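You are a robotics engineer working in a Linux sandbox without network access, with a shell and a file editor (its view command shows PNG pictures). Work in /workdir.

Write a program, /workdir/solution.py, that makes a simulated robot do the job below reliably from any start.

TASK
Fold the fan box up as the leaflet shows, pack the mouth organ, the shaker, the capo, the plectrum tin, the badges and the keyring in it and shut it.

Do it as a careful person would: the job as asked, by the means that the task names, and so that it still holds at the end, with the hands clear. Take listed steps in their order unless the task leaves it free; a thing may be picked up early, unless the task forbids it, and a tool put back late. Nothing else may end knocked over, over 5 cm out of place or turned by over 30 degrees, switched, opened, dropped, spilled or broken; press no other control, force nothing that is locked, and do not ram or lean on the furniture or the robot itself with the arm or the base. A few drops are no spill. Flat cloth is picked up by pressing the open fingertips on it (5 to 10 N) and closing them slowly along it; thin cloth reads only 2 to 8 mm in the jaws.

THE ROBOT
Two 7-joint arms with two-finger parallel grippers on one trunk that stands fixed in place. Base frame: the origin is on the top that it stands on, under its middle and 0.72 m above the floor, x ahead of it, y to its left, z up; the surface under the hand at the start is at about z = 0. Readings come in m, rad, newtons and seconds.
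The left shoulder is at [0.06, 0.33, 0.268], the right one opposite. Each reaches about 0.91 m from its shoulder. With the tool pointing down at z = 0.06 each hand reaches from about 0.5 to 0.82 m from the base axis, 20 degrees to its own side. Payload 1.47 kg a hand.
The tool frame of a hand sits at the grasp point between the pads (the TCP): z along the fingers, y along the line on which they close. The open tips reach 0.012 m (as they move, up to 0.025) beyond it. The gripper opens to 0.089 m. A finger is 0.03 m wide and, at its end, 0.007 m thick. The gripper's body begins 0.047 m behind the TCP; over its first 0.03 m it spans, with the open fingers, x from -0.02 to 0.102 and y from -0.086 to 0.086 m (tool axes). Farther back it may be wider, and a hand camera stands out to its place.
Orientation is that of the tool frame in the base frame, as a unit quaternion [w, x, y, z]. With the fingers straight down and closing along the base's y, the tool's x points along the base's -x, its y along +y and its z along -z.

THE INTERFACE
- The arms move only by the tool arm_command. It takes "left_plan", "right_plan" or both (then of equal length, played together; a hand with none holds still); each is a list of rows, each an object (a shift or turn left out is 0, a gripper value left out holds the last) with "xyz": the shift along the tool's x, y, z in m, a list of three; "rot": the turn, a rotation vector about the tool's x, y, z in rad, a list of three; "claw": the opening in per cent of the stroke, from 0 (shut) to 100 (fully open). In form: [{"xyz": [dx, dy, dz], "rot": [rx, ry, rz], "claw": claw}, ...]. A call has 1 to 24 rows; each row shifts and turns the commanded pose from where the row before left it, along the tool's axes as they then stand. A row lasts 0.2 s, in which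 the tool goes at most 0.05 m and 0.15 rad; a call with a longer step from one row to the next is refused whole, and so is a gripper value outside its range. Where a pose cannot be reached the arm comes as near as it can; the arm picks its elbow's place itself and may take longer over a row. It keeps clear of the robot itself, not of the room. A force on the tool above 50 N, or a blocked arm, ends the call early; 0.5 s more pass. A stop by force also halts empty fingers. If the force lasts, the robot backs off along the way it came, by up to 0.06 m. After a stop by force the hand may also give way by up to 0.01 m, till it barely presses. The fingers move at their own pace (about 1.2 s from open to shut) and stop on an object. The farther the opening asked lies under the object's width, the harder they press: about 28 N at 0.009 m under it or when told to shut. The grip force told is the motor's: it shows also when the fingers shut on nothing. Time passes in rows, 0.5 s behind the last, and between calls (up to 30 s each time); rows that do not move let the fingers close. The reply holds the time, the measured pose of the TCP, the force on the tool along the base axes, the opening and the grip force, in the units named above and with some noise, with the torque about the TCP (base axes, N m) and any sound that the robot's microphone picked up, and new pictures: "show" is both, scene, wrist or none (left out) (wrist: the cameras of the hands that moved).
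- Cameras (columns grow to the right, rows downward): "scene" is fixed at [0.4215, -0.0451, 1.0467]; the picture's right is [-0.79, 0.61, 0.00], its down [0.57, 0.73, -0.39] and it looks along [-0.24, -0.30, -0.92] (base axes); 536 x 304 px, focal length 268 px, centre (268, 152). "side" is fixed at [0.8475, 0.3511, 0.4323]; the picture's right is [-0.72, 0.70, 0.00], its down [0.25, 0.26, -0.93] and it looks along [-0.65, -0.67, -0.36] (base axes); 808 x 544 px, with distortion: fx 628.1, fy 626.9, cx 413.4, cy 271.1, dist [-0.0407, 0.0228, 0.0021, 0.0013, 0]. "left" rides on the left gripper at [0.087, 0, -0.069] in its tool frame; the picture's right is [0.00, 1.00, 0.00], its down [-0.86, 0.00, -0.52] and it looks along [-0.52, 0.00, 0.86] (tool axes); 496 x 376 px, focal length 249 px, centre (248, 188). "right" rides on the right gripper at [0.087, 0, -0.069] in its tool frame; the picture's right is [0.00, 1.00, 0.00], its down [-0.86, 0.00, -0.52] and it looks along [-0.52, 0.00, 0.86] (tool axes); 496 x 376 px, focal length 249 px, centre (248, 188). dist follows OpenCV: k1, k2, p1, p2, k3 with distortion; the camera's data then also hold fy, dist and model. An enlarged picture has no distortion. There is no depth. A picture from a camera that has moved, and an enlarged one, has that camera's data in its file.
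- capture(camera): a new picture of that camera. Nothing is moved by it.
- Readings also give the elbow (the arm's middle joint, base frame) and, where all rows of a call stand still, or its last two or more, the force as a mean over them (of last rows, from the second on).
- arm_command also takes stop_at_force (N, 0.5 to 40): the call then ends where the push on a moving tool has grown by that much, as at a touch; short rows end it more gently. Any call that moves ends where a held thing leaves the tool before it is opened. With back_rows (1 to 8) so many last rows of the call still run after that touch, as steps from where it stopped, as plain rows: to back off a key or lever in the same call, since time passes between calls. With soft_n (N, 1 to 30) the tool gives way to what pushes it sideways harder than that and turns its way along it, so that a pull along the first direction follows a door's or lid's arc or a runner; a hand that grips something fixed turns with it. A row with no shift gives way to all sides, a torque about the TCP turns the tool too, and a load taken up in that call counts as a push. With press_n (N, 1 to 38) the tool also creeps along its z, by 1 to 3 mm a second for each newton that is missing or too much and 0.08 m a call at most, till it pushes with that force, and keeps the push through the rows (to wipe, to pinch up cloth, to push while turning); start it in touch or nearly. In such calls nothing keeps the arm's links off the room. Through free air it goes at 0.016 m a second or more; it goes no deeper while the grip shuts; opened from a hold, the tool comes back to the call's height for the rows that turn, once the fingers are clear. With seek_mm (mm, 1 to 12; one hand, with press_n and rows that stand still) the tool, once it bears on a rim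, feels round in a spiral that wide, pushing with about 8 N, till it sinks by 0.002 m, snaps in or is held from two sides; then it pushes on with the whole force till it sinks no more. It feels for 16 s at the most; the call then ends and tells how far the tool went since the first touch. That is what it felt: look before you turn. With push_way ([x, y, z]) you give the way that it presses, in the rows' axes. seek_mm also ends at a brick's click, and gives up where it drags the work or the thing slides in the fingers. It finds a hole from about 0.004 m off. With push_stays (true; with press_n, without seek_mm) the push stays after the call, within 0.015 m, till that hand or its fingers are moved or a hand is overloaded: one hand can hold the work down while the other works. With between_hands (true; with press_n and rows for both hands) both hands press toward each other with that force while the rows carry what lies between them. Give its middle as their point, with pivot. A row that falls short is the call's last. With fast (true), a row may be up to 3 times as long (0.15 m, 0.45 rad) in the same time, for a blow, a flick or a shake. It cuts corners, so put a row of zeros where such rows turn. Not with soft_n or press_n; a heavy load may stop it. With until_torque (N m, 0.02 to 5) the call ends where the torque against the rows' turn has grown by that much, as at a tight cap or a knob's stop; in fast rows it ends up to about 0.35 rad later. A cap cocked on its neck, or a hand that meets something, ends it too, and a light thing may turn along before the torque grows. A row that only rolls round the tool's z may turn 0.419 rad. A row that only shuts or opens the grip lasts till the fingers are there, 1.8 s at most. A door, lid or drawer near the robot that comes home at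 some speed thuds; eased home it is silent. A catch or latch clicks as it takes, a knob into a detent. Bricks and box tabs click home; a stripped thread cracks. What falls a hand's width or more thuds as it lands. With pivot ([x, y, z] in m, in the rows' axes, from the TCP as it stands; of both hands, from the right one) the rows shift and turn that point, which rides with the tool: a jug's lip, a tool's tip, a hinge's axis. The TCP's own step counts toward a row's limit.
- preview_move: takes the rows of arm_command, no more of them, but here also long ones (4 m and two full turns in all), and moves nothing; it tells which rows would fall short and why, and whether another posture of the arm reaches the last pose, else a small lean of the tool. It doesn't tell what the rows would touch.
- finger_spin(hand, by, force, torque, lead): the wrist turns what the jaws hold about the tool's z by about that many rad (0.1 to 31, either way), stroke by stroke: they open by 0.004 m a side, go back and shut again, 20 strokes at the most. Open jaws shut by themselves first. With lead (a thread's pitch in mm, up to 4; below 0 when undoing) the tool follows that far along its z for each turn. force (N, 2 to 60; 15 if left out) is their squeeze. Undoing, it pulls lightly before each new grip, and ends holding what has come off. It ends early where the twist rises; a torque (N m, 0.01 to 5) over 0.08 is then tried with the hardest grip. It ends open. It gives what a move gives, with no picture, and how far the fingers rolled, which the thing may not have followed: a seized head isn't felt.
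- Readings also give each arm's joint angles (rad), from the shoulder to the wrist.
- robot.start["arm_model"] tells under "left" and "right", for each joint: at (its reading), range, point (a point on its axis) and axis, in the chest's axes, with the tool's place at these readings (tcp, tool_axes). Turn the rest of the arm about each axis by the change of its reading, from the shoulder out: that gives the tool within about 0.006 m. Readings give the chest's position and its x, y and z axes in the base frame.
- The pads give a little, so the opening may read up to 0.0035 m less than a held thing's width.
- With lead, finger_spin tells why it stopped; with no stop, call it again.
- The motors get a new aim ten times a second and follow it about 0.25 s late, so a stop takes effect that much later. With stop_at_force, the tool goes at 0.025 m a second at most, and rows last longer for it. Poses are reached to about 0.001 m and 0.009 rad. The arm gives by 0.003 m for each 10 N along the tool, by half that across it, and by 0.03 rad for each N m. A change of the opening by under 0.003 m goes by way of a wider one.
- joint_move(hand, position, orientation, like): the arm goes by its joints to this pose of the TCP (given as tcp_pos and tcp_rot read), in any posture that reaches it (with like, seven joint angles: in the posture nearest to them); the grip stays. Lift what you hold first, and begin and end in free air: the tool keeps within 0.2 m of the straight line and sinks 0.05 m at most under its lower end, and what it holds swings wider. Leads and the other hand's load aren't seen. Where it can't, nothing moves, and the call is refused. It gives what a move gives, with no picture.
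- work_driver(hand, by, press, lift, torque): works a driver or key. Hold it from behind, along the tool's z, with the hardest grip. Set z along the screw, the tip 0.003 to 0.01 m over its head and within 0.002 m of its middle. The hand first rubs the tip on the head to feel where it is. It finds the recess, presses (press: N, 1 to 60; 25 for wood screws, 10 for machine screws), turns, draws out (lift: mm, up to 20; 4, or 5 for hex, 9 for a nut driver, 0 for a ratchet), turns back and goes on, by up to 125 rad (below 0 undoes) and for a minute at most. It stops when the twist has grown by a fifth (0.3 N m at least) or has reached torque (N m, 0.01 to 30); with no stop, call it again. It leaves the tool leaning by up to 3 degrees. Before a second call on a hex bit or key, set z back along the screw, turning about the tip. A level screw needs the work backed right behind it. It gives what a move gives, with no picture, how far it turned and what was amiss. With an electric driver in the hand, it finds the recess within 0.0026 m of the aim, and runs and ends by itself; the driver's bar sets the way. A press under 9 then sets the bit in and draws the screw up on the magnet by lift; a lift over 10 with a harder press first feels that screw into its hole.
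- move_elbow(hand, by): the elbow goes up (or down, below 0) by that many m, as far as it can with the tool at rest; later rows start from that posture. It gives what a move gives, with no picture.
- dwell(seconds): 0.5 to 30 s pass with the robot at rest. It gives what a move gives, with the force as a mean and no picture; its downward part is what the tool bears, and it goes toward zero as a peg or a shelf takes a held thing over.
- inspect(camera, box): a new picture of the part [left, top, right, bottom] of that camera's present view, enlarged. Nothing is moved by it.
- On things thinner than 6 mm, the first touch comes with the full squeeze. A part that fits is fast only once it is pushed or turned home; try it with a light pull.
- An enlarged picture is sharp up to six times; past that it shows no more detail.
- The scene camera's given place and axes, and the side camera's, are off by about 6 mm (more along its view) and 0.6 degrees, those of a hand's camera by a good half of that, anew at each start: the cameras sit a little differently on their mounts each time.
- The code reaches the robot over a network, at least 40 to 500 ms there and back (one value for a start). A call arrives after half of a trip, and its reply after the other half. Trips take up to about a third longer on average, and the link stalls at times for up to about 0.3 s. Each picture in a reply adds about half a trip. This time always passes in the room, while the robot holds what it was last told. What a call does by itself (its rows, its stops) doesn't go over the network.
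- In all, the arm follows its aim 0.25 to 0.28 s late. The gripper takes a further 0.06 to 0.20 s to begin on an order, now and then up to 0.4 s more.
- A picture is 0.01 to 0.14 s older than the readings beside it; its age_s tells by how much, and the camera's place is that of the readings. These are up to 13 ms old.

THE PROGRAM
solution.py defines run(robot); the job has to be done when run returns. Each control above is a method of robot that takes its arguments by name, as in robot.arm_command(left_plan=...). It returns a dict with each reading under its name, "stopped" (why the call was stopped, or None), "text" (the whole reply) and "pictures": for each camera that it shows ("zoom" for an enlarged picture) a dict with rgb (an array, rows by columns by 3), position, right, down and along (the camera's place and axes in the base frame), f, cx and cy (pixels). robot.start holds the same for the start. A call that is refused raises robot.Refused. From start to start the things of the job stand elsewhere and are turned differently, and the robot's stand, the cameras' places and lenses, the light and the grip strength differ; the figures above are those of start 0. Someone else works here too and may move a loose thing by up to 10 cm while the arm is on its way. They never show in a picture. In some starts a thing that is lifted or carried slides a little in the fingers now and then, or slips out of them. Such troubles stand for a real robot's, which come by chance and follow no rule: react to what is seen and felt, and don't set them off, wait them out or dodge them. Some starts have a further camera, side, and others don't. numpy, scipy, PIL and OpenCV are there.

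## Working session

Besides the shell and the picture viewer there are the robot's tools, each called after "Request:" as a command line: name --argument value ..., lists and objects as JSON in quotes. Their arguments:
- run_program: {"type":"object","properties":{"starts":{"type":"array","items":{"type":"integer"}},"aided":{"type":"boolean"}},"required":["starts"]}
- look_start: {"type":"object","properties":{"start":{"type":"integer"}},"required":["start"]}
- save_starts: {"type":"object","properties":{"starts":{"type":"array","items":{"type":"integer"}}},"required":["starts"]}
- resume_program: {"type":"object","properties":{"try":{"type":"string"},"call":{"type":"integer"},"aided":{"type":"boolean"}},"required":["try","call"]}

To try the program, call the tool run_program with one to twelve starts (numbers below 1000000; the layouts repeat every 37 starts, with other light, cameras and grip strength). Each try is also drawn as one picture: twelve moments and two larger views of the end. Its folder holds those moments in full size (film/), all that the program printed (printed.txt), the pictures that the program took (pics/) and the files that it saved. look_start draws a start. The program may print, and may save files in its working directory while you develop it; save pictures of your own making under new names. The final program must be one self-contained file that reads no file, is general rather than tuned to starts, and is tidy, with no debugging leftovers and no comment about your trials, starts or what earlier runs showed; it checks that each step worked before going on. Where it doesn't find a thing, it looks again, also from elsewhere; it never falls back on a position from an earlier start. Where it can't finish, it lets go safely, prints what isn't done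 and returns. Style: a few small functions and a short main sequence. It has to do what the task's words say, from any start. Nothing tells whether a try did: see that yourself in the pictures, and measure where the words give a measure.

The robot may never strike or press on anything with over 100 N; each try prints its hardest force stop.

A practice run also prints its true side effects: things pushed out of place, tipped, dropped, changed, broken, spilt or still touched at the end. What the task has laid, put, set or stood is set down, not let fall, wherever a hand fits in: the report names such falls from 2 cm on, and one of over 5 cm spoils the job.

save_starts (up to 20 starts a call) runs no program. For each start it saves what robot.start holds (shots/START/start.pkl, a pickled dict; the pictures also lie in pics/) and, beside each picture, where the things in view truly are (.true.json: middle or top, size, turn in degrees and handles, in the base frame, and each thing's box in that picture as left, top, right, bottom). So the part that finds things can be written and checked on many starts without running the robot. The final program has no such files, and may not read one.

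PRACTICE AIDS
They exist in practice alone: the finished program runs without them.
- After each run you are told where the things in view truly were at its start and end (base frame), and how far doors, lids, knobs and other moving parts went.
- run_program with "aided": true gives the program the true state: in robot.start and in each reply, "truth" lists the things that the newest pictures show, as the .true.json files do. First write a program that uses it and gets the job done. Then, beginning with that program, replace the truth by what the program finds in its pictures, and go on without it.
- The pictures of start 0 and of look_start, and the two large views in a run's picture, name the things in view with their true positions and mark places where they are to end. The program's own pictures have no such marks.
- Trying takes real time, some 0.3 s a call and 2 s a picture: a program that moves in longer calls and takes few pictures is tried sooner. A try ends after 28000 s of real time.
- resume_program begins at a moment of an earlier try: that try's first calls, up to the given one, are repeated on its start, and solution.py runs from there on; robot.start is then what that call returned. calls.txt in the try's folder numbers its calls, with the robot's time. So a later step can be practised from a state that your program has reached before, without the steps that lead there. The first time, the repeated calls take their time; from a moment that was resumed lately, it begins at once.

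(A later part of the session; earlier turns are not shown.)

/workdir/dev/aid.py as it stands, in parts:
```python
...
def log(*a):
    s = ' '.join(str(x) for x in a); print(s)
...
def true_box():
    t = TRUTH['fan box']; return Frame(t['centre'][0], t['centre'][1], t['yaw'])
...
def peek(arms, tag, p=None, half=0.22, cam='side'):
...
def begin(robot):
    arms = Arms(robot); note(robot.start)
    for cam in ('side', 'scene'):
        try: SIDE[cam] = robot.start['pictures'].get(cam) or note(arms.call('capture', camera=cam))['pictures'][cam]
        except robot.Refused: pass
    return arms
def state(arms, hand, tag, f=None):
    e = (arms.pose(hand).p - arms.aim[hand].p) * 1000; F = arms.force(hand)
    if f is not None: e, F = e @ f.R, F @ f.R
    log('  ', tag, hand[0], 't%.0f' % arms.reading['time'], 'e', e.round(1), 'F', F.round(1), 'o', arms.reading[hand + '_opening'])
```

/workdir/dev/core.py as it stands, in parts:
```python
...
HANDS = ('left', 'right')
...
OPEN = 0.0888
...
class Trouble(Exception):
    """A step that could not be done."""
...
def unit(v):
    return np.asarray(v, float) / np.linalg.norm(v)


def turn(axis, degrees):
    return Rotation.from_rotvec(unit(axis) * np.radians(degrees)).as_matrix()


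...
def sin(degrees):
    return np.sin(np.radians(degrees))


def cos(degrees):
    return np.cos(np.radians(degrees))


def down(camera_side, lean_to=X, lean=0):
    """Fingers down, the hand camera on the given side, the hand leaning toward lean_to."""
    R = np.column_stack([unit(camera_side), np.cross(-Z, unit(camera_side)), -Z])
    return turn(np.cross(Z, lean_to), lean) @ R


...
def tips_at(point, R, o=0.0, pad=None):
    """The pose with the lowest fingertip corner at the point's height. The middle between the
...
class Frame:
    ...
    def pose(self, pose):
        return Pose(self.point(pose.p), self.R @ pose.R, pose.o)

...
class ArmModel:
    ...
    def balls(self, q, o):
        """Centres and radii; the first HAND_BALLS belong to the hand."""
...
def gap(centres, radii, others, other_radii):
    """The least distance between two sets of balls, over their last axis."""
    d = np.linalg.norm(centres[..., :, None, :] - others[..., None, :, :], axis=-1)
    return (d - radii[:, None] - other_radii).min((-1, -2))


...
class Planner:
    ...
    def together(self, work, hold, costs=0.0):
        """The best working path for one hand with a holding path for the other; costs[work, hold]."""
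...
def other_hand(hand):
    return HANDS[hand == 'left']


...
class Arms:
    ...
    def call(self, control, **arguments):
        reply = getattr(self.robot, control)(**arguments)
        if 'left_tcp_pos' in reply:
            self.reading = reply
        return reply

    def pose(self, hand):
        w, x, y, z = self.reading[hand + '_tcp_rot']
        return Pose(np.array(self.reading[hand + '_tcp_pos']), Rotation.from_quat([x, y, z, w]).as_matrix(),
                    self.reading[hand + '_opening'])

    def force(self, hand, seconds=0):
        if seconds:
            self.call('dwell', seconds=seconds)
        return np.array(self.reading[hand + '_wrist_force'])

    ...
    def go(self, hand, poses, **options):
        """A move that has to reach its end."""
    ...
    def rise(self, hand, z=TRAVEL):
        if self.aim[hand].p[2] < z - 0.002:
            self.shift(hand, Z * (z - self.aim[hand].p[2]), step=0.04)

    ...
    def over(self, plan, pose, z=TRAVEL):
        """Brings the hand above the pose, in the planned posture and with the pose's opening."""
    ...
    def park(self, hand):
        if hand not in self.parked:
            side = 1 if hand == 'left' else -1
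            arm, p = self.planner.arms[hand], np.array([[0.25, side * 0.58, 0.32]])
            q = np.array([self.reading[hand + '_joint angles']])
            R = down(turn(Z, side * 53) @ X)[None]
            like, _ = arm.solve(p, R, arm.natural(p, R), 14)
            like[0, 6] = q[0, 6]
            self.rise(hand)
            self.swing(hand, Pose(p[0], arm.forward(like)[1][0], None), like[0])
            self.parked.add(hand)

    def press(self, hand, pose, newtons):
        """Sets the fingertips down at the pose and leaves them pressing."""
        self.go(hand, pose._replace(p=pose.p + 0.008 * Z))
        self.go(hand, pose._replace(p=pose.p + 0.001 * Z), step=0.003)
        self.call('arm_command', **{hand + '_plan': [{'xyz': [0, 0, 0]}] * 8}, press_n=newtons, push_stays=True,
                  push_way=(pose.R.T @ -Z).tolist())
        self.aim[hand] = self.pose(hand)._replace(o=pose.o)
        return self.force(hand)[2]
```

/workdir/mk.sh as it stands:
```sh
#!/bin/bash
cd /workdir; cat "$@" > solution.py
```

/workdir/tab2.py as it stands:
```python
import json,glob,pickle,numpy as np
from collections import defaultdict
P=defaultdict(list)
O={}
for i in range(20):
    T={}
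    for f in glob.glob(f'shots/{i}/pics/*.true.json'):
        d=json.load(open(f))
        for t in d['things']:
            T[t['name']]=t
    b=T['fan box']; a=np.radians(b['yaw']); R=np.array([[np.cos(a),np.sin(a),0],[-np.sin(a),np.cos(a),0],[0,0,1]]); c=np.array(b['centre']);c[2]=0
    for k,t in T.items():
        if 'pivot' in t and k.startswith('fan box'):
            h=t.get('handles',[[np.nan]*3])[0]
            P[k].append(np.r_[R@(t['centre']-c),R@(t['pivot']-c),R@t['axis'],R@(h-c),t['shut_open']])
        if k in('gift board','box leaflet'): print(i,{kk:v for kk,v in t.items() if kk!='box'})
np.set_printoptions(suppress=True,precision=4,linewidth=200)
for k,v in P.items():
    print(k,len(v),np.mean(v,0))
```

View /workdir/start0/pics/000_side.png

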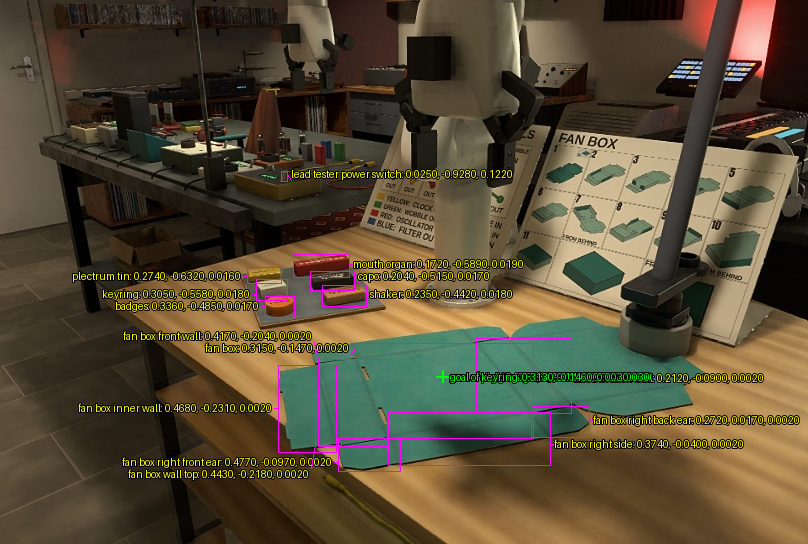

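```bash
cd /workdir; python3 -c "
from PIL import Image
import glob
for f in sorted(glob.glob('runs/003_start4/z*.png')): print(f, Image.open(f).size)"; cat montage.py; cat runs/003_start4/solution.py | tail -20; python3 - <<'E'
import json,glob
d=json.load(open('/workdir/shots/11/pics/000_side.true.json'))
for t in d['things']:
    if t['name'].startswith('fan box'): print(t)
E
```

```text
runs/003_start4/z0.png (808, 545)
runs/003_start4/z1.png (808, 545)
runs/003_start4/z2.png (808, 545)
runs/003_start4/z3.png (808, 545)
runs/003_start4/z4.png (808, 545)
runs/003_start4/z5.png (808, 545)
runs/003_start4/z6.png (808, 545)
import sys
from PIL import Image, ImageDraw
def montage(paths, out, cols=4, w=480, labels=None):
    ims=[Image.open(p).convert('RGB') for p in paths]
    ims=[im.resize((w,int(im.height*w/im.width)), Image.LANCZOS) for im in ims]
    h=max(i.height for i in ims)
    rows=(len(ims)+cols-1)//cols
    M=Image.new('RGB',(cols*w,rows*h))
    d=ImageDraw.Draw(M)
    for k,im in enumerate(ims):
        M.paste(im,((k%cols)*w,(k//cols)*h))
        d.text(((k%cols)*w+3,(k//cols)*h+3),labels[k] if labels else paths[k][-32:],fill=(255,255,0))
    M.save(out)
if __name__=='__main__':
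    montage(sys.argv[4:],sys.argv[1],int(sys.argv[2]),int(sys.argv[3]))
import numpy as np
from PIL import Image
def run(robot):
    for i, (cam, box) in enumerate([('side', [450,100,808,440]), ('side', [490,130,640,240]), ('side', [600,150,800,290]), ('side', [480,190,650,300]),('side', [590,230,770,350]),('side',[460,240,700,400]), ('side',[190,250,570,480])]):
        r = robot.inspect(camera=cam, box=box)
        print(r['text'])
        Image.fromarray(r['pictures']['zoom']['rgb']).save(f'z{i}.png')
{'name': 'fan box', 'centre': [0.255, 0.014, 0.002], 'size': [0.193, 0.183, 0.003], 'yaw': 9.0, 'tilt': 0, 'foot_top_z': [0.0, 0.003], 'box': [414, 299, 547, 368]}
{'name': 'fan box inside', 'top': [0.254, 0.016, 0.003], 'size': [0.166, 0.146], 'yaw': 9.0}
{'name': 'fan box right front ear', 'centre': [0.394, -0.082, 0.002], 'handles': [[0.393, -0.105, 0.002]], 'moves': 'turns', 'axis': [-0.99, -0.16, 0.0], 'pivot': [0.39, -0.053, 0.002], 'now': -0.0, 'shut_open': [90.0, 0.0], 'box': [377, 331, 414, 351]}
{'name': 'fan box right side', 'centre': [0.375, 0.034, 0.002], 'moves': 'turns', 'axis': [0.16, -0.99, 0.0], 'pivot': [0.35, 0.03, 0.002], 'now': 0.0, 'shut_open': [90.0, 0.0], 'box': [400, 338, 502, 381]}
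{'name': 'fan box right back ear', 'centre': [0.356, 0.149, 0.002], 'handles': [[0.349, 0.17, 0.002]], 'moves': 'turns', 'axis': [0.99, 0.16, 0.0], 'pivot': [0.362, 0.121, 0.002], 'now': 0.0, 'shut_open': [90.0, 0.0], 'box': [488, 367, 532, 388]}
{'name': 'fan box front wall', 'centre': [0.273, -0.102, 0.002], 'moves': 'turns', 'axis': [-0.99, -0.16, 0.0], 'pivot': [0.269, -0.076, 0.002], 'now': -0.0, 'shut_open': [90.0, 0.0], 'box': [391, 292, 465, 339]}
{'name': 'fan box wall top', 'centre': [0.278, -0.13, 0.002], 'moves': 'turns', 'axis': [-0.99, -0.16, 0.0], 'pivot': [0.277, -0.126, 0.002], 'now': -0.0, 'shut_open': [90.0, 0.0], 'box': [389, 293, 443, 331]}
{'name': 'fan box inner wall', 'centre': [0.283, -0.158, 0.002], 'handles': [[0.285, -0.175, 0.002]], 'moves': 'turns', 'axis': [-0.99, -0.16, 0.0], 'pivot': [0.278, -0.133, 0.002], 'now': 0.0, 'shut_open': [90.0, 0.0], 'box': [370, 288, 440, 330]}
```

View /workdir/runs/003_start4/z0.png

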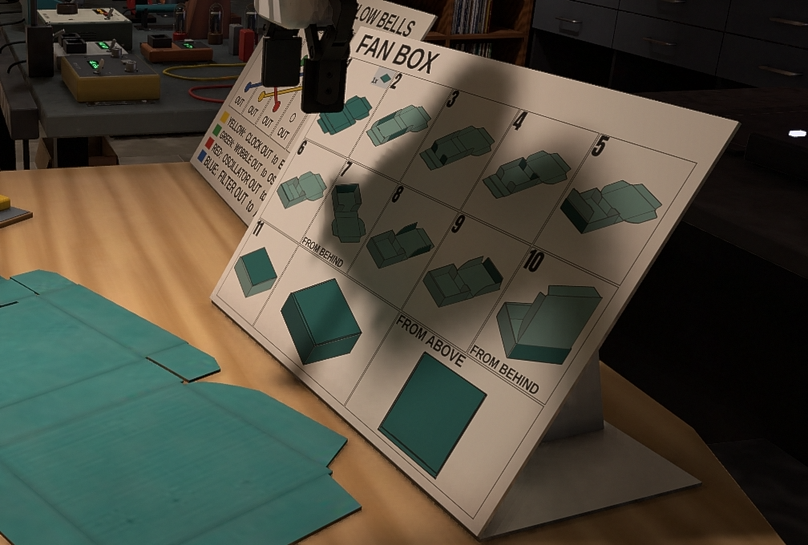

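```bash
cd /workdir; python3 tab2.py 2>&1 | head -50; cat dev/t_rect.py; python3 - <<'E'
import json,glob
seen={}
for f in glob.glob('/workdir/shots/*/pics/*.true.json'):
    for t in json.load(open(f))['things']:
        if t['name'].startswith('fan box') and t['name'] not in seen: seen[t['name']]=(f[15:17],t)
for k,v in seen.items(): print(v)
E
```

```text
1 {'name': 'gift board', 'centre': [0.276, -0.266, 0.004], 'size': [0.21, 0.25, 0.008], 'yaw': -157.0, 'tilt': 0, 'foot_top_z': [0.0, 0.008]}
2 {'name': 'gift board', 'centre': [0.265, -0.264, 0.004], 'size': [0.21, 0.25, 0.008], 'yaw': 176.0, 'tilt': 0, 'foot_top_z': [0.0, 0.008]}
3 {'name': 'gift board', 'centre': [0.282, -0.239, 0.004], 'size': [0.21, 0.25, 0.008], 'yaw': 72.0, 'tilt': 0, 'foot_top_z': [0.0, 0.008]}
4 {'name': 'box leaflet', 'centre': [0.56, 0.038, 0.133], 'size': [0.42, 0.193, 0.265], 'yaw': -81.0, 'tilt': 0, 'foot_top_z': [0.0, 0.265]}
4 {'name': 'gift board', 'centre': [0.123, 0.56, 0.004], 'size': [0.21, 0.25, 0.008], 'yaw': 40.0, 'tilt': 0, 'foot_top_z': [0.0, 0.008]}
5 {'name': 'gift board', 'centre': [0.301, -0.206, 0.004], 'size': [0.21, 0.25, 0.008], 'yaw': 177.0, 'tilt': 0, 'foot_top_z': [0.0, 0.008]}
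6 {'name': 'gift board', 'centre': [0.317, -0.258, 0.004], 'size': [0.21, 0.25, 0.008], 'yaw': -43.0, 'tilt': 0, 'foot_top_z': [0.0, 0.008]}
7 {'name': 'gift board', 'centre': [0.353, -0.154, 0.004], 'size': [0.21, 0.25, 0.008], 'yaw': 71.0, 'tilt': 0, 'foot_top_z': [0.0, 0.008]}
8 {'name': 'gift board', 'centre': [0.265, -0.264, 0.004], 'size': [0.21, 0.25, 0.008], 'yaw': 16.0, 'tilt': 0, 'foot_top_z': [0.0, 0.008]}
9 {'name': 'gift board', 'centre': [0.209, -0.551, 0.004], 'size': [0.21, 0.25, 0.008], 'yaw': 165.0, 'tilt': 0, 'foot_top_z': [0.0, 0.008]}
10 {'name': 'box leaflet', 'centre': [0.504, -0.025, 0.133], 'size': [0.42, 0.193, 0.265], 'yaw': -90.0, 'tilt': 0, 'foot_top_z': [0.0, 0.265]}
10 {'name': 'gift board', 'centre': [0.174, 0.591, 0.004], 'size': [0.21, 0.25, 0.008], 'yaw': 172.0, 'tilt': 0, 'foot_top_z': [0.0, 0.008]}
12 {'name': 'gift board', 'centre': [0.318, -0.248, 0.004], 'size': [0.21, 0.25, 0.008], 'yaw': 49.0, 'tilt': 0, 'foot_top_z': [0.0, 0.008]}
13 {'name': 'gift board', 'centre': [0.356, -0.215, 0.004], 'size': [0.21, 0.25, 0.008], 'yaw': 12.0, 'tilt': 0, 'foot_top_z': [0.0, 0.008]}
14 {'name': 'gift board', 'centre': [0.294, -0.18, 0.004], 'size': [0.21, 0.25, 0.008], 'yaw': -92.0, 'tilt': 0, 'foot_top_z': [0.0, 0.008]}
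15 {'name': 'box leaflet', 'centre': [0.603, 0.017, 0.133], 'size': [0.42, 0.193, 0.265], 'yaw': -89.0, 'tilt': 0, 'foot_top_z': [0.0, 0.265]}
15 {'name': 'gift board', 'centre': [0.281, 0.578, 0.004], 'size': [0.21, 0.25, 0.008], 'yaw': 9.0, 'tilt': 0, 'foot_top_z': [0.0, 0.008]}
16 {'name': 'gift board', 'centre': [0.333, -0.212, 0.004], 'size': [0.21, 0.25, 0.008], 'yaw': -168.0, 'tilt': 0, 'foot_top_z': [0.0, 0.008]}
17 {'name': 'gift board', 'centre': [0.344, -0.179, 0.004], 'size': [0.21, 0.25, 0.008], 'yaw': 178.0, 'tilt': 0, 'foot_top_z': [0.0, 0.008]}
18 {'name': 'gift board', 'centre': [0.107, -0.6, 0.004], 'size': [0.21, 0.25, 0.008], 'yaw': -98.0, 'tilt': 0, 'foot_top_z': [0.0, 0.008]}
19 {'name': 'box leaflet', 'centre': [0.573, 0.023, 0.133], 'size': [0.42, 0.193, 0.265], 'yaw': -104.0, 'tilt': 0, 'foot_top_z': [0.0, 0.265]}
19 {'name': 'gift board', 'centre': [0.196, 0.564, 0.004], 'size': [0.21, 0.25, 0.008], 'yaw': 121.0, 'tilt': 0, 'foot_top_z': [0.0, 0.008]}
fan box right side 15 [ 0.122  -0.0002  0.002   0.0964 -0.0002  0.002  -0.0018 -0.9993  0.         nan     nan     nan 90.      0.    ]
fan box right front ear 16 [ 0.1215 -0.1178  0.002   0.1224 -0.0886  0.002  -0.9994  0.0025  0.      0.1172 -0.1406  0.002  90.      0.    ]
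fan box right back ear 8 [ 0.1221  0.1165  0.002   0.1228  0.0879  0.002   0.999  -0.0028  0.      0.1182  0.1383  0.002  90.      0.    ]
fan box front wall 16 [-0.0006 -0.1172  0.002  -0.0004 -0.0916  0.002  -0.9994  0.0025  0.         nan     nan     nan 90.      0.    ]
fan box wall top 15 [-0.0005 -0.1461  0.002  -0.0006 -0.1424  0.002  -0.9995  0.0026  0.         nan     nan     nan 90.      0.    ]
fan box back wall 7 [ 0.0001  0.1172  0.002   0.0001  0.0916  0.002   0.9989 -0.0019  0.         nan     nan     nan 90.      0.    ]
fan box inner wall 15 [-0.0005 -0.1745  0.002  -0.0006 -0.1492  0.002  -0.9995  0.0026  0.     -0.0005 -0.1916  0.002  90.      0.    ]
fan box left front ear 11 [-0.1223 -0.1172  0.002  -0.123  -0.0878  0.002  -1.0004  0.0017  0.     -0.1123 -0.1398  0.002  90.      0.    ]
fan box left side 10 [-0.1221  0.0003  0.002  -0.0966  0.0002  0.002   0.0023  1.0006  0.         nan     nan     nan 90.      0.    ]
fan box left back ear 4 [-0.1219  0.1168  0.002  -0.1228  0.0883  0.002   1.0013  0.0004  0.     -0.1118  0.1386  0.002  90.      0.    ]
fan box left lid wing 4 [-0.1121  0.2328  0.002  -0.0921  0.2294  0.002  -0.0004  1.0013  0.     -0.1272  0.2443  0.002  90.      0.    ]
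fan box lid 2 [-0.0002  0.2293  0.002   0.      0.1424  0.002   1.0023 -0.0012  0.         nan     nan     nan 90.      0.    ]
fan box lid flap 2 [-0.0001  0.3365  0.002  -0.0002  0.3156  0.002   1.0023 -0.0012  0.      0.0002  0.351   0.002  90.      0.    ]
fan box right lid wing 1 [ 0.1131  0.2319  0.002   0.0935  0.2283  0.002  -0.0015 -0.9972  0.      0.1286  0.2431  0.002  90.      0.    ]
import pickle,cv2,numpy as np
from PIL import Image
def rect(c,x0,x1,y0,y1,res,z=0):
    xs=np.arange(x1,x0,-res); ys=np.arange(y1,y0,-res)
    X,Y=np.meshgrid(xs,ys,indexing='ij'); d=np.stack([X,Y,np.full_like(X,z)],-1)-c['position']
    zz=d@c['along']; u=c['cx']+c['f']*(d@c['right'])/zz; v=c['cy']+c['f']*(d@c['down'])/zz
    u[zz<0]=-9
    return cv2.remap(c['rgb'],(u-0.5).astype('f'),(v-0.5).astype('f'),cv2.INTER_LINEAR)
if __name__=='__main__':
  ims=[]
  for i in range(20):
    s=pickle.load(open(f'shots/{i}/start.pkl','rb'))
    res=0.0036
    im=rect(s['pictures']['scene'],-0.2,0.8,-0.85,0.85,res)
    for x in np.arange(-0.2,0.8,0.1): cv2.line(im,(0,int((0.8-x)/res)),(im.shape[1],int((0.8-x)/res)),(90,90,255) if abs(x-0.4)>0.01 else (255,0,0),1)
    for y in np.arange(-0.8,0.85,0.2): cv2.line(im,(int((0.85-y)/res),0),(int((0.85-y)/res),im.shape[0]),(90,90,255) if abs(y)>0.01 else (255,0,0),1)
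    cv2.putText(im,str(i),(5,20),0,0.7,(255,255,0),2); ims.append(im)
  Image.fromarray(np.vstack([np.hstack(ims[k:k+4]) for k in range(0,20,4)])).save('pics/m.png')
('3/', {'name': 'fan box', 'centre': [0.213, 0.114, 0.002], 'size': [0.193, 0.183, 0.003], 'yaw': 8.0, 'tilt': 0, 'foot_top_z': [0.0, 0.003], 'box': [335, 293, 464, 346]})
('3/', {'name': 'fan box inside', 'top': [0.212, 0.115, 0.003], 'size': [0.166, 0.146], 'yaw': 8.0})
('3/', {'name': 'fan box right front ear', 'centre': [0.349, 0.013, 0.002], 'handles': [[0.348, -0.01, 0.002]], 'moves': 'turns', 'axis': [-0.99, -0.13, 0.0], 'pivot': [0.346, 0.042, 0.002], 'now': -0.0, 'shut_open': [90.0, 0.0], 'box': [306, 297, 333, 312]})
('3/', {'name': 'fan box right side', 'centre': [0.334, 0.13, 0.002], 'moves': 'turns', 'axis': [0.13, -0.99, 0.0], 'pivot': [0.308, 0.126, 0.002], 'now': 0.0, 'shut_open': [90.0, 0.0], 'box': [310, 307, 364, 350]})
('3/', {'name': 'fan box inner wall', 'centre': [0.235, -0.059, 0.002], 'handles': [[0.238, -0.076, 0.002]], 'moves': 'turns', 'axis': [-0.99, -0.13, 0.0], 'pivot': [0.232, -0.034, 0.002], 'now': -0.0, 'shut_open': [90.0, 0.0], 'box': [322, 276, 412, 297]})
('3/', {'name': 'fan box wall top', 'centre': [0.232, -0.031, 0.002], 'moves': 'turns', 'axis': [-0.99, -0.13, 0.0], 'pivot': [0.231, -0.028, 0.002], 'now': -0.0, 'shut_open': [90.0, 0.0], 'box': [327, 284, 413, 298]})
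('3/', {'name': 'fan box front wall', 'centre': [0.228, -0.002, 0.002], 'moves': 'turns', 'axis': [-0.99, -0.13, 0.0], 'pivot': [0.225, 0.023, 0.002], 'now': -0.0, 'shut_open': [90.0, 0.0], 'box': [327, 285, 424, 307]})
('3/', {'name': 'fan box right back ear', 'centre': [0.318, 0.246, 0.002], 'handles': [[0.311, 0.267, 0.002]], 'moves': 'turns', 'axis': [0.99, 0.13, 0.0], 'pivot': [0.323, 0.217, 0.002], 'now': 0.0, 'shut_open': [90.0, 0.0], 'box': [338, 344, 375, 364]})
('5/', {'name': 'fan box left front ear', 'centre': [0.303, -0.015, 0.002], 'handles': [[0.326, -0.024, 0.002]], 'moves': 'turns', 'axis': [-0.69, -0.72, 0.0], 'pivot': [0.281, 0.004, 0.002], 'now': -0.0, 'shut_open': [90.0, 0.0], 'box': [402, 321, 433, 342]})
('5/', {'name': 'fan box left side', 'centre': [0.218, 0.066, 0.002], 'moves': 'turns', 'axis': [-0.72, 0.69, 0.0], 'pivot': [0.236, 0.085, 0.002], 'now': 0.0, 'shut_open': [90.0, 0.0], 'box': [402, 273, 435, 322]})
('9/', {'name': 'fan box back wall', 'centre': [0.188, 0.029, 0.002], 'moves': 'turns', 'axis': [0.93, 0.37, 0.0], 'pivot': [0.197, 0.005, 0.002], 'now': -0.0, 'shut_open': [90.0, 0.0], 'box': [499, 274, 605, 290]})
('19', {'name': 'fan box left lid wing', 'centre': [0.416, 0.028, 0.002], 'handles': [[0.434, 0.021, 0.002]], 'moves': 'turns', 'axis': [0.29, -0.96, 0.0], 'pivot': [0.396, 0.025, 0.002], 'now': 0.0, 'shut_open': [90.0, 0.0], 'box': [343, 260, 365, 282]})
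('19', {'name': 'fan box left back ear', 'centre': [0.393, 0.142, 0.002], 'handles': [[0.389, 0.118, 0.002]], 'moves': 'turns', 'axis': [-0.96, -0.29, 0.0], 'pivot': [0.385, 0.169, 0.002], 'now': 0.0, 'shut_open': [90.0, 0.0], 'box': [334, 281, 358, 290]})
('19', {'name': 'fan box lid', 'centre': [0.308, -0.001, 0.002], 'moves': 'turns', 'axis': [-0.96, -0.29, 0.0], 'pivot': [0.283, 0.082, 0.002], 'now': 0.0, 'shut_open': [90.0, 0.0], 'box': [360, 259, 445, 282]})
('19', {'name': 'fan box lid flap', 'centre': [0.339, -0.104, 0.002], 'handles': [[0.343, -0.118, 0.002]], 'moves': 'turns', 'axis': [-0.96, -0.29, 0.0], 'pivot': [0.333, -0.084, 0.002], 'now': 0.0, 'shut_open': [90.0, 0.0], 'box': [369, 254, 440, 259]})
('18', {'name': 'fan box right lid wing', 'centre': [0.247, 0.114, 0.002], 'handles': [[0.261, 0.127, 0.002]], 'moves': 'turns', 'axis': [0.12, -0.99, 0.0], 'pivot': [0.228, 0.108, 0.002], 'now': 0.0, 'shut_open': [90.0, 0.0], 'box': [476, 385, 596, 440]})
```

```bash
cd /workdir; python3 - <<'E'
import json,glob,pickle
for i in range(20):
    seen={}
    for f in glob.glob(f'/workdir/shots/{i}/pics/*.true.json'):
        for t in json.load(open(f))['things']: seen[t['name']]=t
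    b=seen.get('fan box',{}); g=seen.get('gift board',{})
    s=pickle.load(open(f'shots/{i}/start.pkl','rb'))
    print(i,b.get('centre',[0,0])[:2],b.get('yaw'),g.get('centre',[0,0])[:2],g.get('yaw'),list(s['pictures']), s['pictures']['scene']['position'].round(2), s['left_tcp_pos'], s['right_tcp_pos'], [k for k in seen if not k.startswith('fan box') and k not in ('gift board','mouth organ','shaker','capo','plectrum tin','badges','keyring')])
E
```

```text
0 [0.315, -0.147] 61.0 [0, 0] None ['scene', 'right', 'left', 'side'] [ 0.42 -0.05  1.05] [0.3887, -0.0487, 0.3164] [0.0684, -0.7305, 0.3435] ['lead tester power switch']
1 [0.26, 0.195] 38.0 [0.276, -0.266] -157.0 ['scene', 'right', 'left', 'side'] [ 0.34 -0.23  1.12] [0.5159, 0.0159, 0.3031] [0.4504, -0.4527, 0.2505] []
2 [0.267, 0.189] 11.0 [0.265, -0.264] 176.0 ['scene', 'right', 'left', 'side'] [0.48 0.08 1.14] [0.3888, -0.0473, 0.3117] [0.3487, -0.4668, 0.3434] []
3 [0.213, 0.114] 8.0 [0.282, -0.239] 72.0 ['scene', 'right', 'left', 'side'] [ 0.44 -0.25  1.17] [0.4625, -0.0179, 0.3126] [0.4279, -0.4767, 0.2477] []
4 [0.215, 0.153] -154.0 [0.123, 0.56] 40.0 ['scene', 'right', 'left', 'side'] [0.19 0.12 1.14] [0.0682, 0.7303, 0.3435] [0.4566, 0.0764, 0.2494] ['box leaflet']
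5 [0.303, 0.154] 46.0 [0.301, -0.206] 177.0 ['scene', 'right', 'left', 'side'] [-0.1  -0.01  0.78] [0.4627, 0.0117, 0.2738] [0.4602, -0.4462, 0.2758] []
6 [0.312, 0.184] 51.0 [0.317, -0.258] -43.0 ['scene', 'right', 'left', 'side'] [ 0.17 -0.28  1.13] [0.3875, -0.0553, 0.3163] [0.3827, -0.5141, 0.2874] ['lead tester power switch']
7 [0.294, 0.227] 34.0 [0.353, -0.154] 71.0 ['scene', 'right', 'left', 'side'] [ 0.31 -0.16  1.06] [0.3715, 0.1242, 0.3381] [0.3757, -0.27, 0.3044] []
8 [0.159, 0.137] -7.0 [0.265, -0.264] 16.0 ['scene', 'right', 'left', 'side'] [-0.1  -0.02  0.78] [0.3872, -0.058, 0.2794] [0.3926, -0.5065, 0.298] []
9 [0.231, -0.08] 22.0 [0.209, -0.551] 165.0 ['scene', 'right', 'left', 'side'] [ 0.48 -0.46  1.1 ] [0.3857, -0.0676, 0.3168] [0.0683, -0.7303, 0.3203] []
10 [0.21, 0.159] 166.0 [0.174, 0.591] 172.0 ['scene', 'right', 'left', 'side'] [-0.12  0.05  0.78] [0.0687, 0.7304, 0.2859] [0.4621, 0.0279, 0.2982] ['box leaflet', 'lead tester power switch']
11 [0.255, 0.014] 9.0 [0, 0] None ['scene', 'right', 'left', 'side'] [ 0.57 -0.46  1.12] [0.4624, -0.0207, 0.3069] [0.0682, -0.7304, 0.268] ['lead tester power switch', 'lead tester test button']
12 [0.277, 0.23] 32.0 [0.318, -0.248] 49.0 ['scene', 'right', 'left', 'side'] [ 0.15 -0.22  1.09] [0.4628, 0.0047, 0.3224] [0.3427, -0.3112, 0.3436] []
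13 [0.28, 0.147] -31.0 [0.356, -0.215] 12.0 ['scene', 'right', 'left', 'side'] [-0.09 -0.    0.78] [0.463, -0.0043, 0.302] [0.3573, -0.3969, 0.3339] []
14 [0.37, 0.24] -1.0 [0.294, -0.18] -92.0 ['scene', 'right', 'left', 'side'] [ 0.15 -0.2   1.05] [0.3768, 0.1069, 0.315] [0.3717, -0.2754, 0.3318] []
15 [0.068, 0.158] 177.0 [0.281, 0.578] 9.0 ['scene', 'right', 'left', 'side'] [0.05 0.18 1.14] [0.0686, 0.7301, 0.2739] [0.4613, 0.0358, 0.2668] ['box leaflet', 'lead tester power switch']
16 [0.339, 0.173] 46.0 [0.333, -0.212] -168.0 ['scene', 'right', 'left', 'side'] [-0.09  0.01  0.78] [0.3903, 0.0314, 0.3369] [0.3741, -0.2726, 0.3435] []
17 [0.275, 0.207] 6.0 [0.344, -0.179] 178.0 ['scene', 'right', 'left', 'side'] [0.42 0.19 1.17] [0.4596, 0.0543, 0.2354] [0.3859, -0.2555, 0.3057] []
18 [0.163, -0.13] 7.0 [0.107, -0.6] -98.0 ['scene', 'right', 'left', 'side'] [ 0.53 -0.3   1.07] [0.3865, -0.0626, 0.3395] [0.0683, -0.7304, 0.2393] ['lead tester power switch']
19 [0.242, 0.218] -163.0 [0.196, 0.564] 121.0 ['scene', 'right', 'left', 'side'] [0.13 0.54 1.08] [0.0682, 0.7303, 0.2989] [0.3841, 0.0752, 0.312] ['box leaflet']
```

View /workdir/pics/m.png

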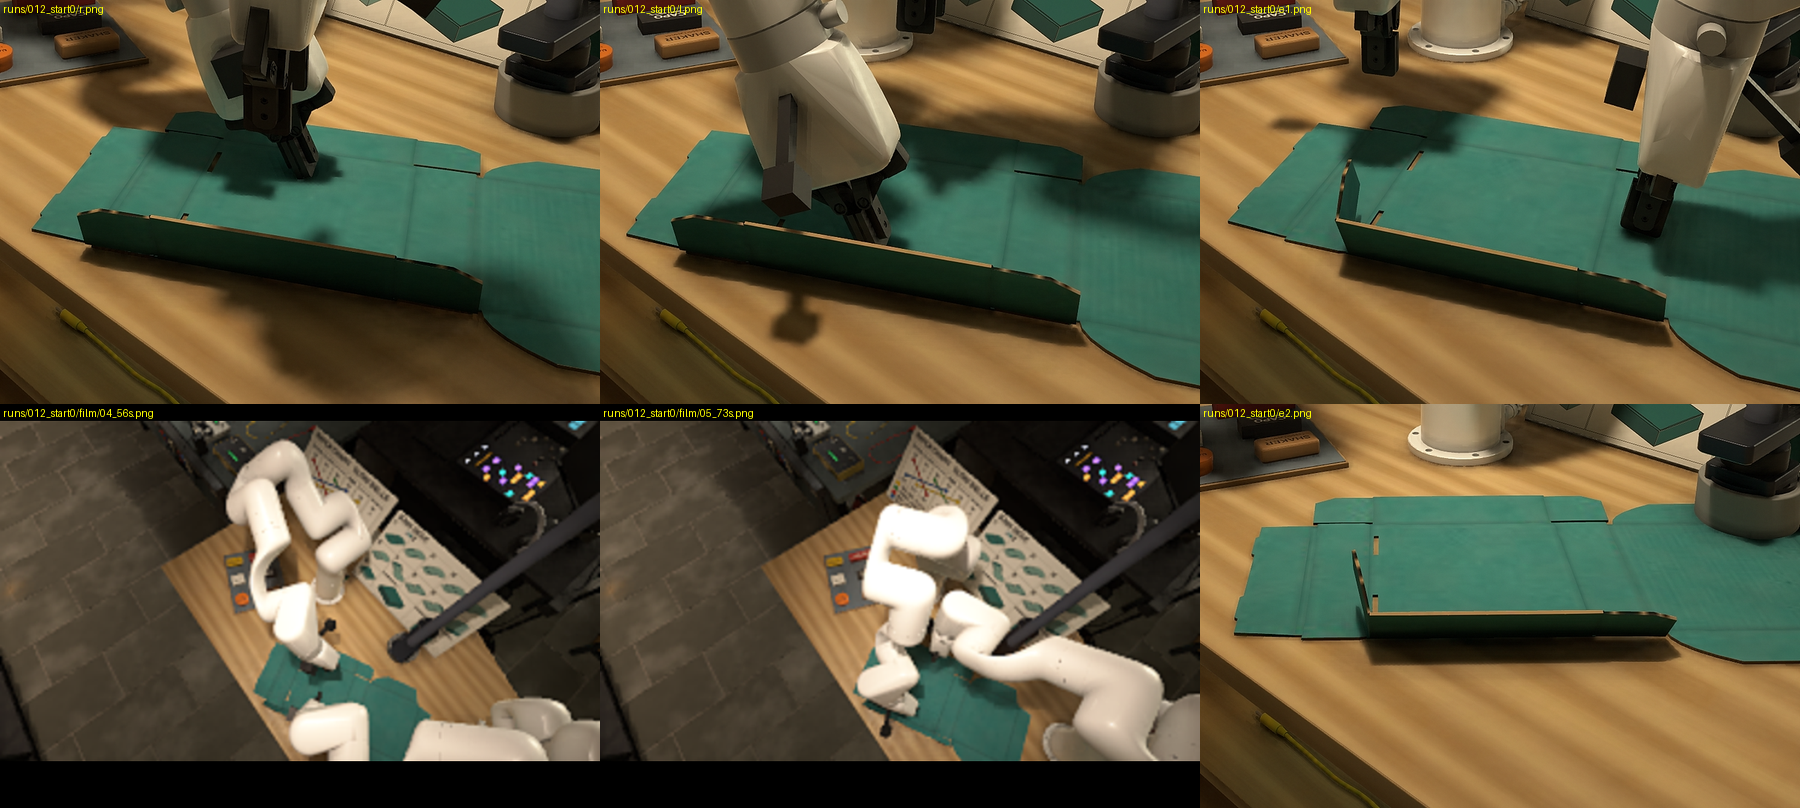

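```bash
cd /workdir; python3 - <<'E'
s=open('dev/core.py').read()
old=s[s.index("    def press(self, hand, pose, newtons):"):]
new='''    def settle(self, hand, pose, **options):
        """Goes to a pose in free air and takes up the small error with which it is reached."""
        self.go(hand, pose, rest=2, **options)
        self.aim[hand] = self.pose(hand)._replace(o=self.aim[hand].o)

    def press(self, hand, pose, newtons):
        """Sets the fingertips down at the pose and leaves them pressing."""
        self.settle(hand, pose._replace(p=pose.p + 0.008 * Z))
        self.go(hand, pose._replace(p=pose.p + 0.001 * Z), step=0.003)
        self.call('arm_command', **{hand + '_plan': [{'xyz': [0, 0, 0]}] * 8}, press_n=newtons, push_stays=True,
                  push_way=(pose.R.T @ -Z).tolist())
        self.aim[hand] = self.pose(hand)._replace(o=pose.o)
        return self.force(hand)[2]

    def in_way(self, hand, q, o):
        """Whether the other arm stands where this one passes on its way to the posture q."""
        other = other_hand(hand)
        way = np.linspace(self.joints(hand), q, 12)
        centres, radii = self.planner.arms[hand].balls(way, np.full(len(way), OPEN if o is None else o))
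        others, other_radii = self.planner.arms[other].balls(self.joints(other)[None], [self.pose(other).o])
        return gap(centres, radii, others, other_radii).min() < 0.01

    def joints(self, hand):
        return np.array(self.reading[hand + '_joint angles'])
'''
s=s.replace(old,new)
s=s.replace("q = np.array([self.reading[hand + '_joint angles']])\n            R = down","R = down").replace("like[0, 6] = q[0, 6]","like[0, 6] = self.joints(hand)[6]")
open('dev/core.py','w').write(s)
E
cat > dev/fold.py <<'E'


# ---------------------------------------------------------------- folding

CARD = 0.003
HOLD_FORCE, EDGE_FORCE = 28, 11


def holds(points, away):
    """Poses of shut fingertips on the card at the points, upright or leaning roughly away from the work."""
    leans = [(away, 8), (away, 20), (away, 30)] + [(turn(Z, a) @ away, 25) for a in (-60, 60)]
    return [tips_at(np.r_[point, CARD], down(turn(Z, a) @ X, *lean))
            for point in points for a in (0, 90, 180, 270) for lean in leans]


def hold_and_reach(arms, box, paths, poses):
    """One hand holds the card down at one of the poses; the other comes over the start of one of the paths."""
    paths = [[box.pose(pose) for pose in path] for path in paths]
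    poses = [box.pose(pose) for pose in poses]
    keys = np.linspace(0, len(paths[0]) - 1, 5).astype(int)
    lean = np.array([1 + pose.R[2, 2] for pose in poses])
    work, hold = arms.planner.together([[path[k] for k in keys] for path in paths], [[pose] for pose in poses], 0.03 * lean)
    log('  plan', work.hand, work.index, hold.index, 'room %.3f' % work.room)
    if work.room < 0:
        raise Trouble('out of reach')
    for hand in HANDS:
        arms.rise(hand)
    if arms.in_way(hold.hand, hold.q, 0):
        arms.park(work.hand)
    arms.over(hold, poses[hold.index])
    arms.press(hold.hand, poses[hold.index], HOLD_FORCE)
    arms.over(work, paths[work.index][0])
    return work.hand, paths[work.index]


def scoop_path(hinge, out, width, bend, camera, o=0.05):
    """A pad meets the edge of a flat panel, lifts it by friction and leads it round its crease."""
    R = down(camera * np.cross(Z, out), out, 6)

    def at(r, angle=0, z=0.0003):
        return tips_at(hinge + out * r * cos(angle) + Z * (r * sin(angle) + z), R, o, out)
    arc = [at(width - np.interp(a, [45, 80], [0.0085, 0.012]), a, np.interp(a, [90, 150], [0.0003, 0.002]))
           for a in np.linspace(0, bend, 19)]
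    return [at(width + 0.007, z=0.008), at(width + 0.007)] + arc


def scoop(arms, box, hinges, out, width, bend, points, o=0.05):
    paths = [scoop_path(hinge, out, width, bend, camera, o) for hinge in hinges for camera in (1, -1)]
    hand, path = hold_and_reach(arms, box, paths, holds(points, -out))
    inward = box.R @ -out
    arms.settle(hand, path[0])
    arms.go(hand, path[1], step=0.003)
    arms.go(hand, path[2], step=0.004, rest=3)
    state(arms, hand, 'edge', box)
    arms.go(hand, path[3:])
    state(arms, hand, 'bent', box)
    back = [pose for pose, a in zip(path[2:], np.linspace(0, bend, 19)) if a > 0.55 * bend - 25]
    arms.go(hand, back[::-2] + back[:1])
    arms.rise(hand, 0.12)


def ear_path(sx, sy, bend, R, r=0.04, z=0.015):
    """Shut fingertips sweep an upright ear round its crease."""
    def at(angle):
        along, across = sy * Y * cos(angle) - sx * X * sin(angle), -sx * X * cos(angle) - sy * Y * sin(angle)
        thick = abs(across @ R[:, 0]) * 0.015 + abs(across @ R[:, 1]) * 0.008 + CARD / 2
        return tips_at(np.array([sx * 0.0965, sy * 0.088, z]) + along * r - across * thick, R)
    return [at(angle) for angle in np.linspace(-40, bend, 20)]


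def fold_ear(arms, box, sx, sy, bend=160):
    paths = [ear_path(sx, sy, bend, down(turn(Z, a) @ X)) for a in range(0, 360, 45)]
    points = [(-sx * x, -sy * y) for x in (0, 0.04) for y in (0.04, 0.115)]
    hand, path = hold_and_reach(arms, box, paths, holds(points, unit([-0.5 * sx, -sy, 0])))
    arms.go(hand, path[0])
    arms.go(hand, path[1:])
    state(arms, hand, 'ear', box)
    arms.go(hand, path[:8:-2])
    arms.rise(hand, 0.12)
E
cat > dev/e9.py <<'E'
def run(robot):
    arms = begin(robot); box = true_box()
    for sx in (1, -1):
        ys = (0.0,)
        scoop(arms, box, [np.array([sx * 0.0965, y, 0]) for y in ys], sx * X, 0.051, 138, [(-sx * x, 0) for x in (0.02, 0.045)])
        peek(arms, 'side', box.c); box = true_box()
    for sy in (-1, 1):
        for sx in (1, -1):
            fold_ear(arms, box, sx, sy)
            peek(arms, 'ear', box.c); box = true_box()
    for h in HANDS: arms.rise(h)
    peek(arms, 'end', cam='scene')
E
./mk.sh dev/core.py dev/aid.py dev/fold.py dev/e9.py
```

```text
(no output)
```

Request:
run_program --starts '[11]' --aided true

```text
start 11: the program crashed; ended at 35 s after 14 calls; force stops 0; side effects: fan box is still touched; picture: runs/016_start11/film.png
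truly, at the start (base frame, m): fan box middle [0.255, 0.014, 0.002], turned 9.0 degrees; mouth organ middle [0.225, -0.502, 0.019], turned -3.0 degrees; fan box inside top [0.254, 0.016, 0.003], turned 9.0 degrees; shaker middle [0.24, -0.343, 0.018], turned -2.0 degrees; capo middle [0.232, -0.422, 0.017], turned -7.0 degrees; plectrum tin middle [0.334, -0.512, 0.016], turned -8.0 degrees; badges middle [0.349, -0.353, 0.017], turned -5.0 degrees; keyring middle [0.342, -0.433, 0.018], turned -1.0 degrees; lead tester power switch middle [-0.075, -0.728, 0.122], turned to -0.0 degrees (shut 0.0, open 50.0); lead tester test button middle [-0.13, -0.8, 0.113], slid to -0.0 (shut 0.0, open 0.002); fan box right front ear middle [0.394, -0.082, 0.002], turned to -0.0 degrees (shut 90.0, open 0.0); fan box right side middle [0.375, 0.034, 0.002], turned to 0.0 degrees (shut 90.0, open 0.0); fan box right back ear middle [0.356, 0.149, 0.002], turned to 0.0 degrees (shut 90.0, open 0.0); fan box front wall middle [0.273, -0.102, 0.002], turned to -0.0 degrees (shut 90.0, open 0.0); fan box wall top middle [0.278, -0.13, 0.002], turned to -0.0 degrees (shut 90.0, open 0.0); fan box inner wall middle [0.283, -0.158, 0.002], turned to 0.0 degrees (shut 90.0, open 0.0)
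truly, at the end (base frame, m): fan box middle [0.254, 0.016, 0.002], turned 9.0 degrees; mouth organ middle [0.225, -0.502, 0.019], turned -3.0 degrees; fan box inside top [0.254, 0.018, 0.003], turned 9.0 degrees; shaker middle [0.24, -0.343, 0.018], turned -2.0 degrees; capo middle [0.232, -0.422, 0.017], turned -7.0 degrees; plectrum tin middle [0.334, -0.512, 0.016], turned -8.0 degrees; badges middle [0.349, -0.353, 0.017], turned -5.0 degrees; keyring middle [0.342, -0.433, 0.018], turned -1.0 degrees; fan box left side middle [0.134, -0.004, 0.002], turned to 0.1 degrees (shut 90.0, open 0.0); fan box right side middle [0.359, 0.033, 0.025], turned to 68.0 degrees (shut 90.0, open 0.0); fan box front wall middle [0.273, -0.1, 0.002], turned to 0.0 degrees (shut 90.0, open 0.0); fan box left front ear middle [0.153, -0.119, 0.002], turned to 0.0 degrees (shut 90.0, open 0.0); fan box back wall middle [0.236, 0.132, 0.002], turned to 0.1 degrees (shut 90.0, open 0.0); fan box left back ear middle [0.115, 0.112, 0.002], turned to 0.1 degrees (shut 90.0, open 0.0); fan box wall top middle [0.278, -0.128, 0.002], turned to -0.0 degrees (shut 90.0, open 0.0); fan box right front ear middle [0.378, -0.083, 0.025], turned to -0.0 degrees (shut 90.0, open 0.0)
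truly, parts that move: lead tester power switch turns from 0 (shut) to 50 (open) degrees: -0 at the start, -0 to -0 on the way, -0 at the end; lead tester test button slides from 0 (shut) to 2 (open) mm: -0 at the start, -0 to -0 on the way, -0 at the end; fan box right front ear turns from 90 (shut) to 0 (open) degrees: -0 at the start, -0 to -0 on the way, -0 at the end; fan box right side turns from 90 (shut) to 0 (open) degrees: 0 at the start, 0 to 133.6 on the way, 68 at the end; fan box right back ear turns from 90 (shut) to 0 (open) degrees: 0 at the start, -0.1 to 0 on the way, -0.1 at the end; fan box front wall turns from 90 (shut) to 0 (open) degrees: -0 at the start, -0 to -0 on the way, 0 at the end; fan box wall top turns from 90 (shut) to 0 (open) degrees: -0 at the start, -0 to -0 on the way, -0 at the end; fan box inner wall turns from 90 (shut) to 0 (open) degrees: 0 at the start, 0 to 0 on the way, -0 at the end
  plan left 0 34 room 0.009
   edge l t27 e [ 6.5 -0.   1.5] F [10.3  1.3  0.9] o 0.0518
   bent l t31 e [ 1.1 -1.2  1.7] F [0.9 0.6 4.6] o 0.0504
   side [0.254, 0.016, 0.002] 9.0 0 {'right side': 68.0}
  plan right 0 0 room -0.025
Traceback (most recent call last):
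  File "solution.py", line 462, in run
    scoop(arms, box, [np.array([sx * 0.0965, y, 0]) for y in ys], sx * X, 0.051, 138, [(-sx * x, 0) for x in (0.02, 0.045)])
    ~~~~~^^^^^^^^^^^^^^^^^^^^^^^^^^^^^^^^^^^^^^^^^^^^^^^^^^^^^^^^^^^^^^^^^^^^^^^^^^^^^^^^^^^^^^^^^^^^^^^^^^^^^^^^^^^^^^^^^^^
  File "solution.py", line 427, in scoop
    hand, path = hold_and_reach(arms, box, paths, holds(points, -out))
                 ~~~~~~~~~~~~~~^^^^^^^^^^^^^^^^^^^^^^^^^^^^^^^^^^^^^^^
  File "solution.py", line 403, in hold_and_reach
    raise Trouble('out of reach')
<run_path>.Trouble: out of reach
```

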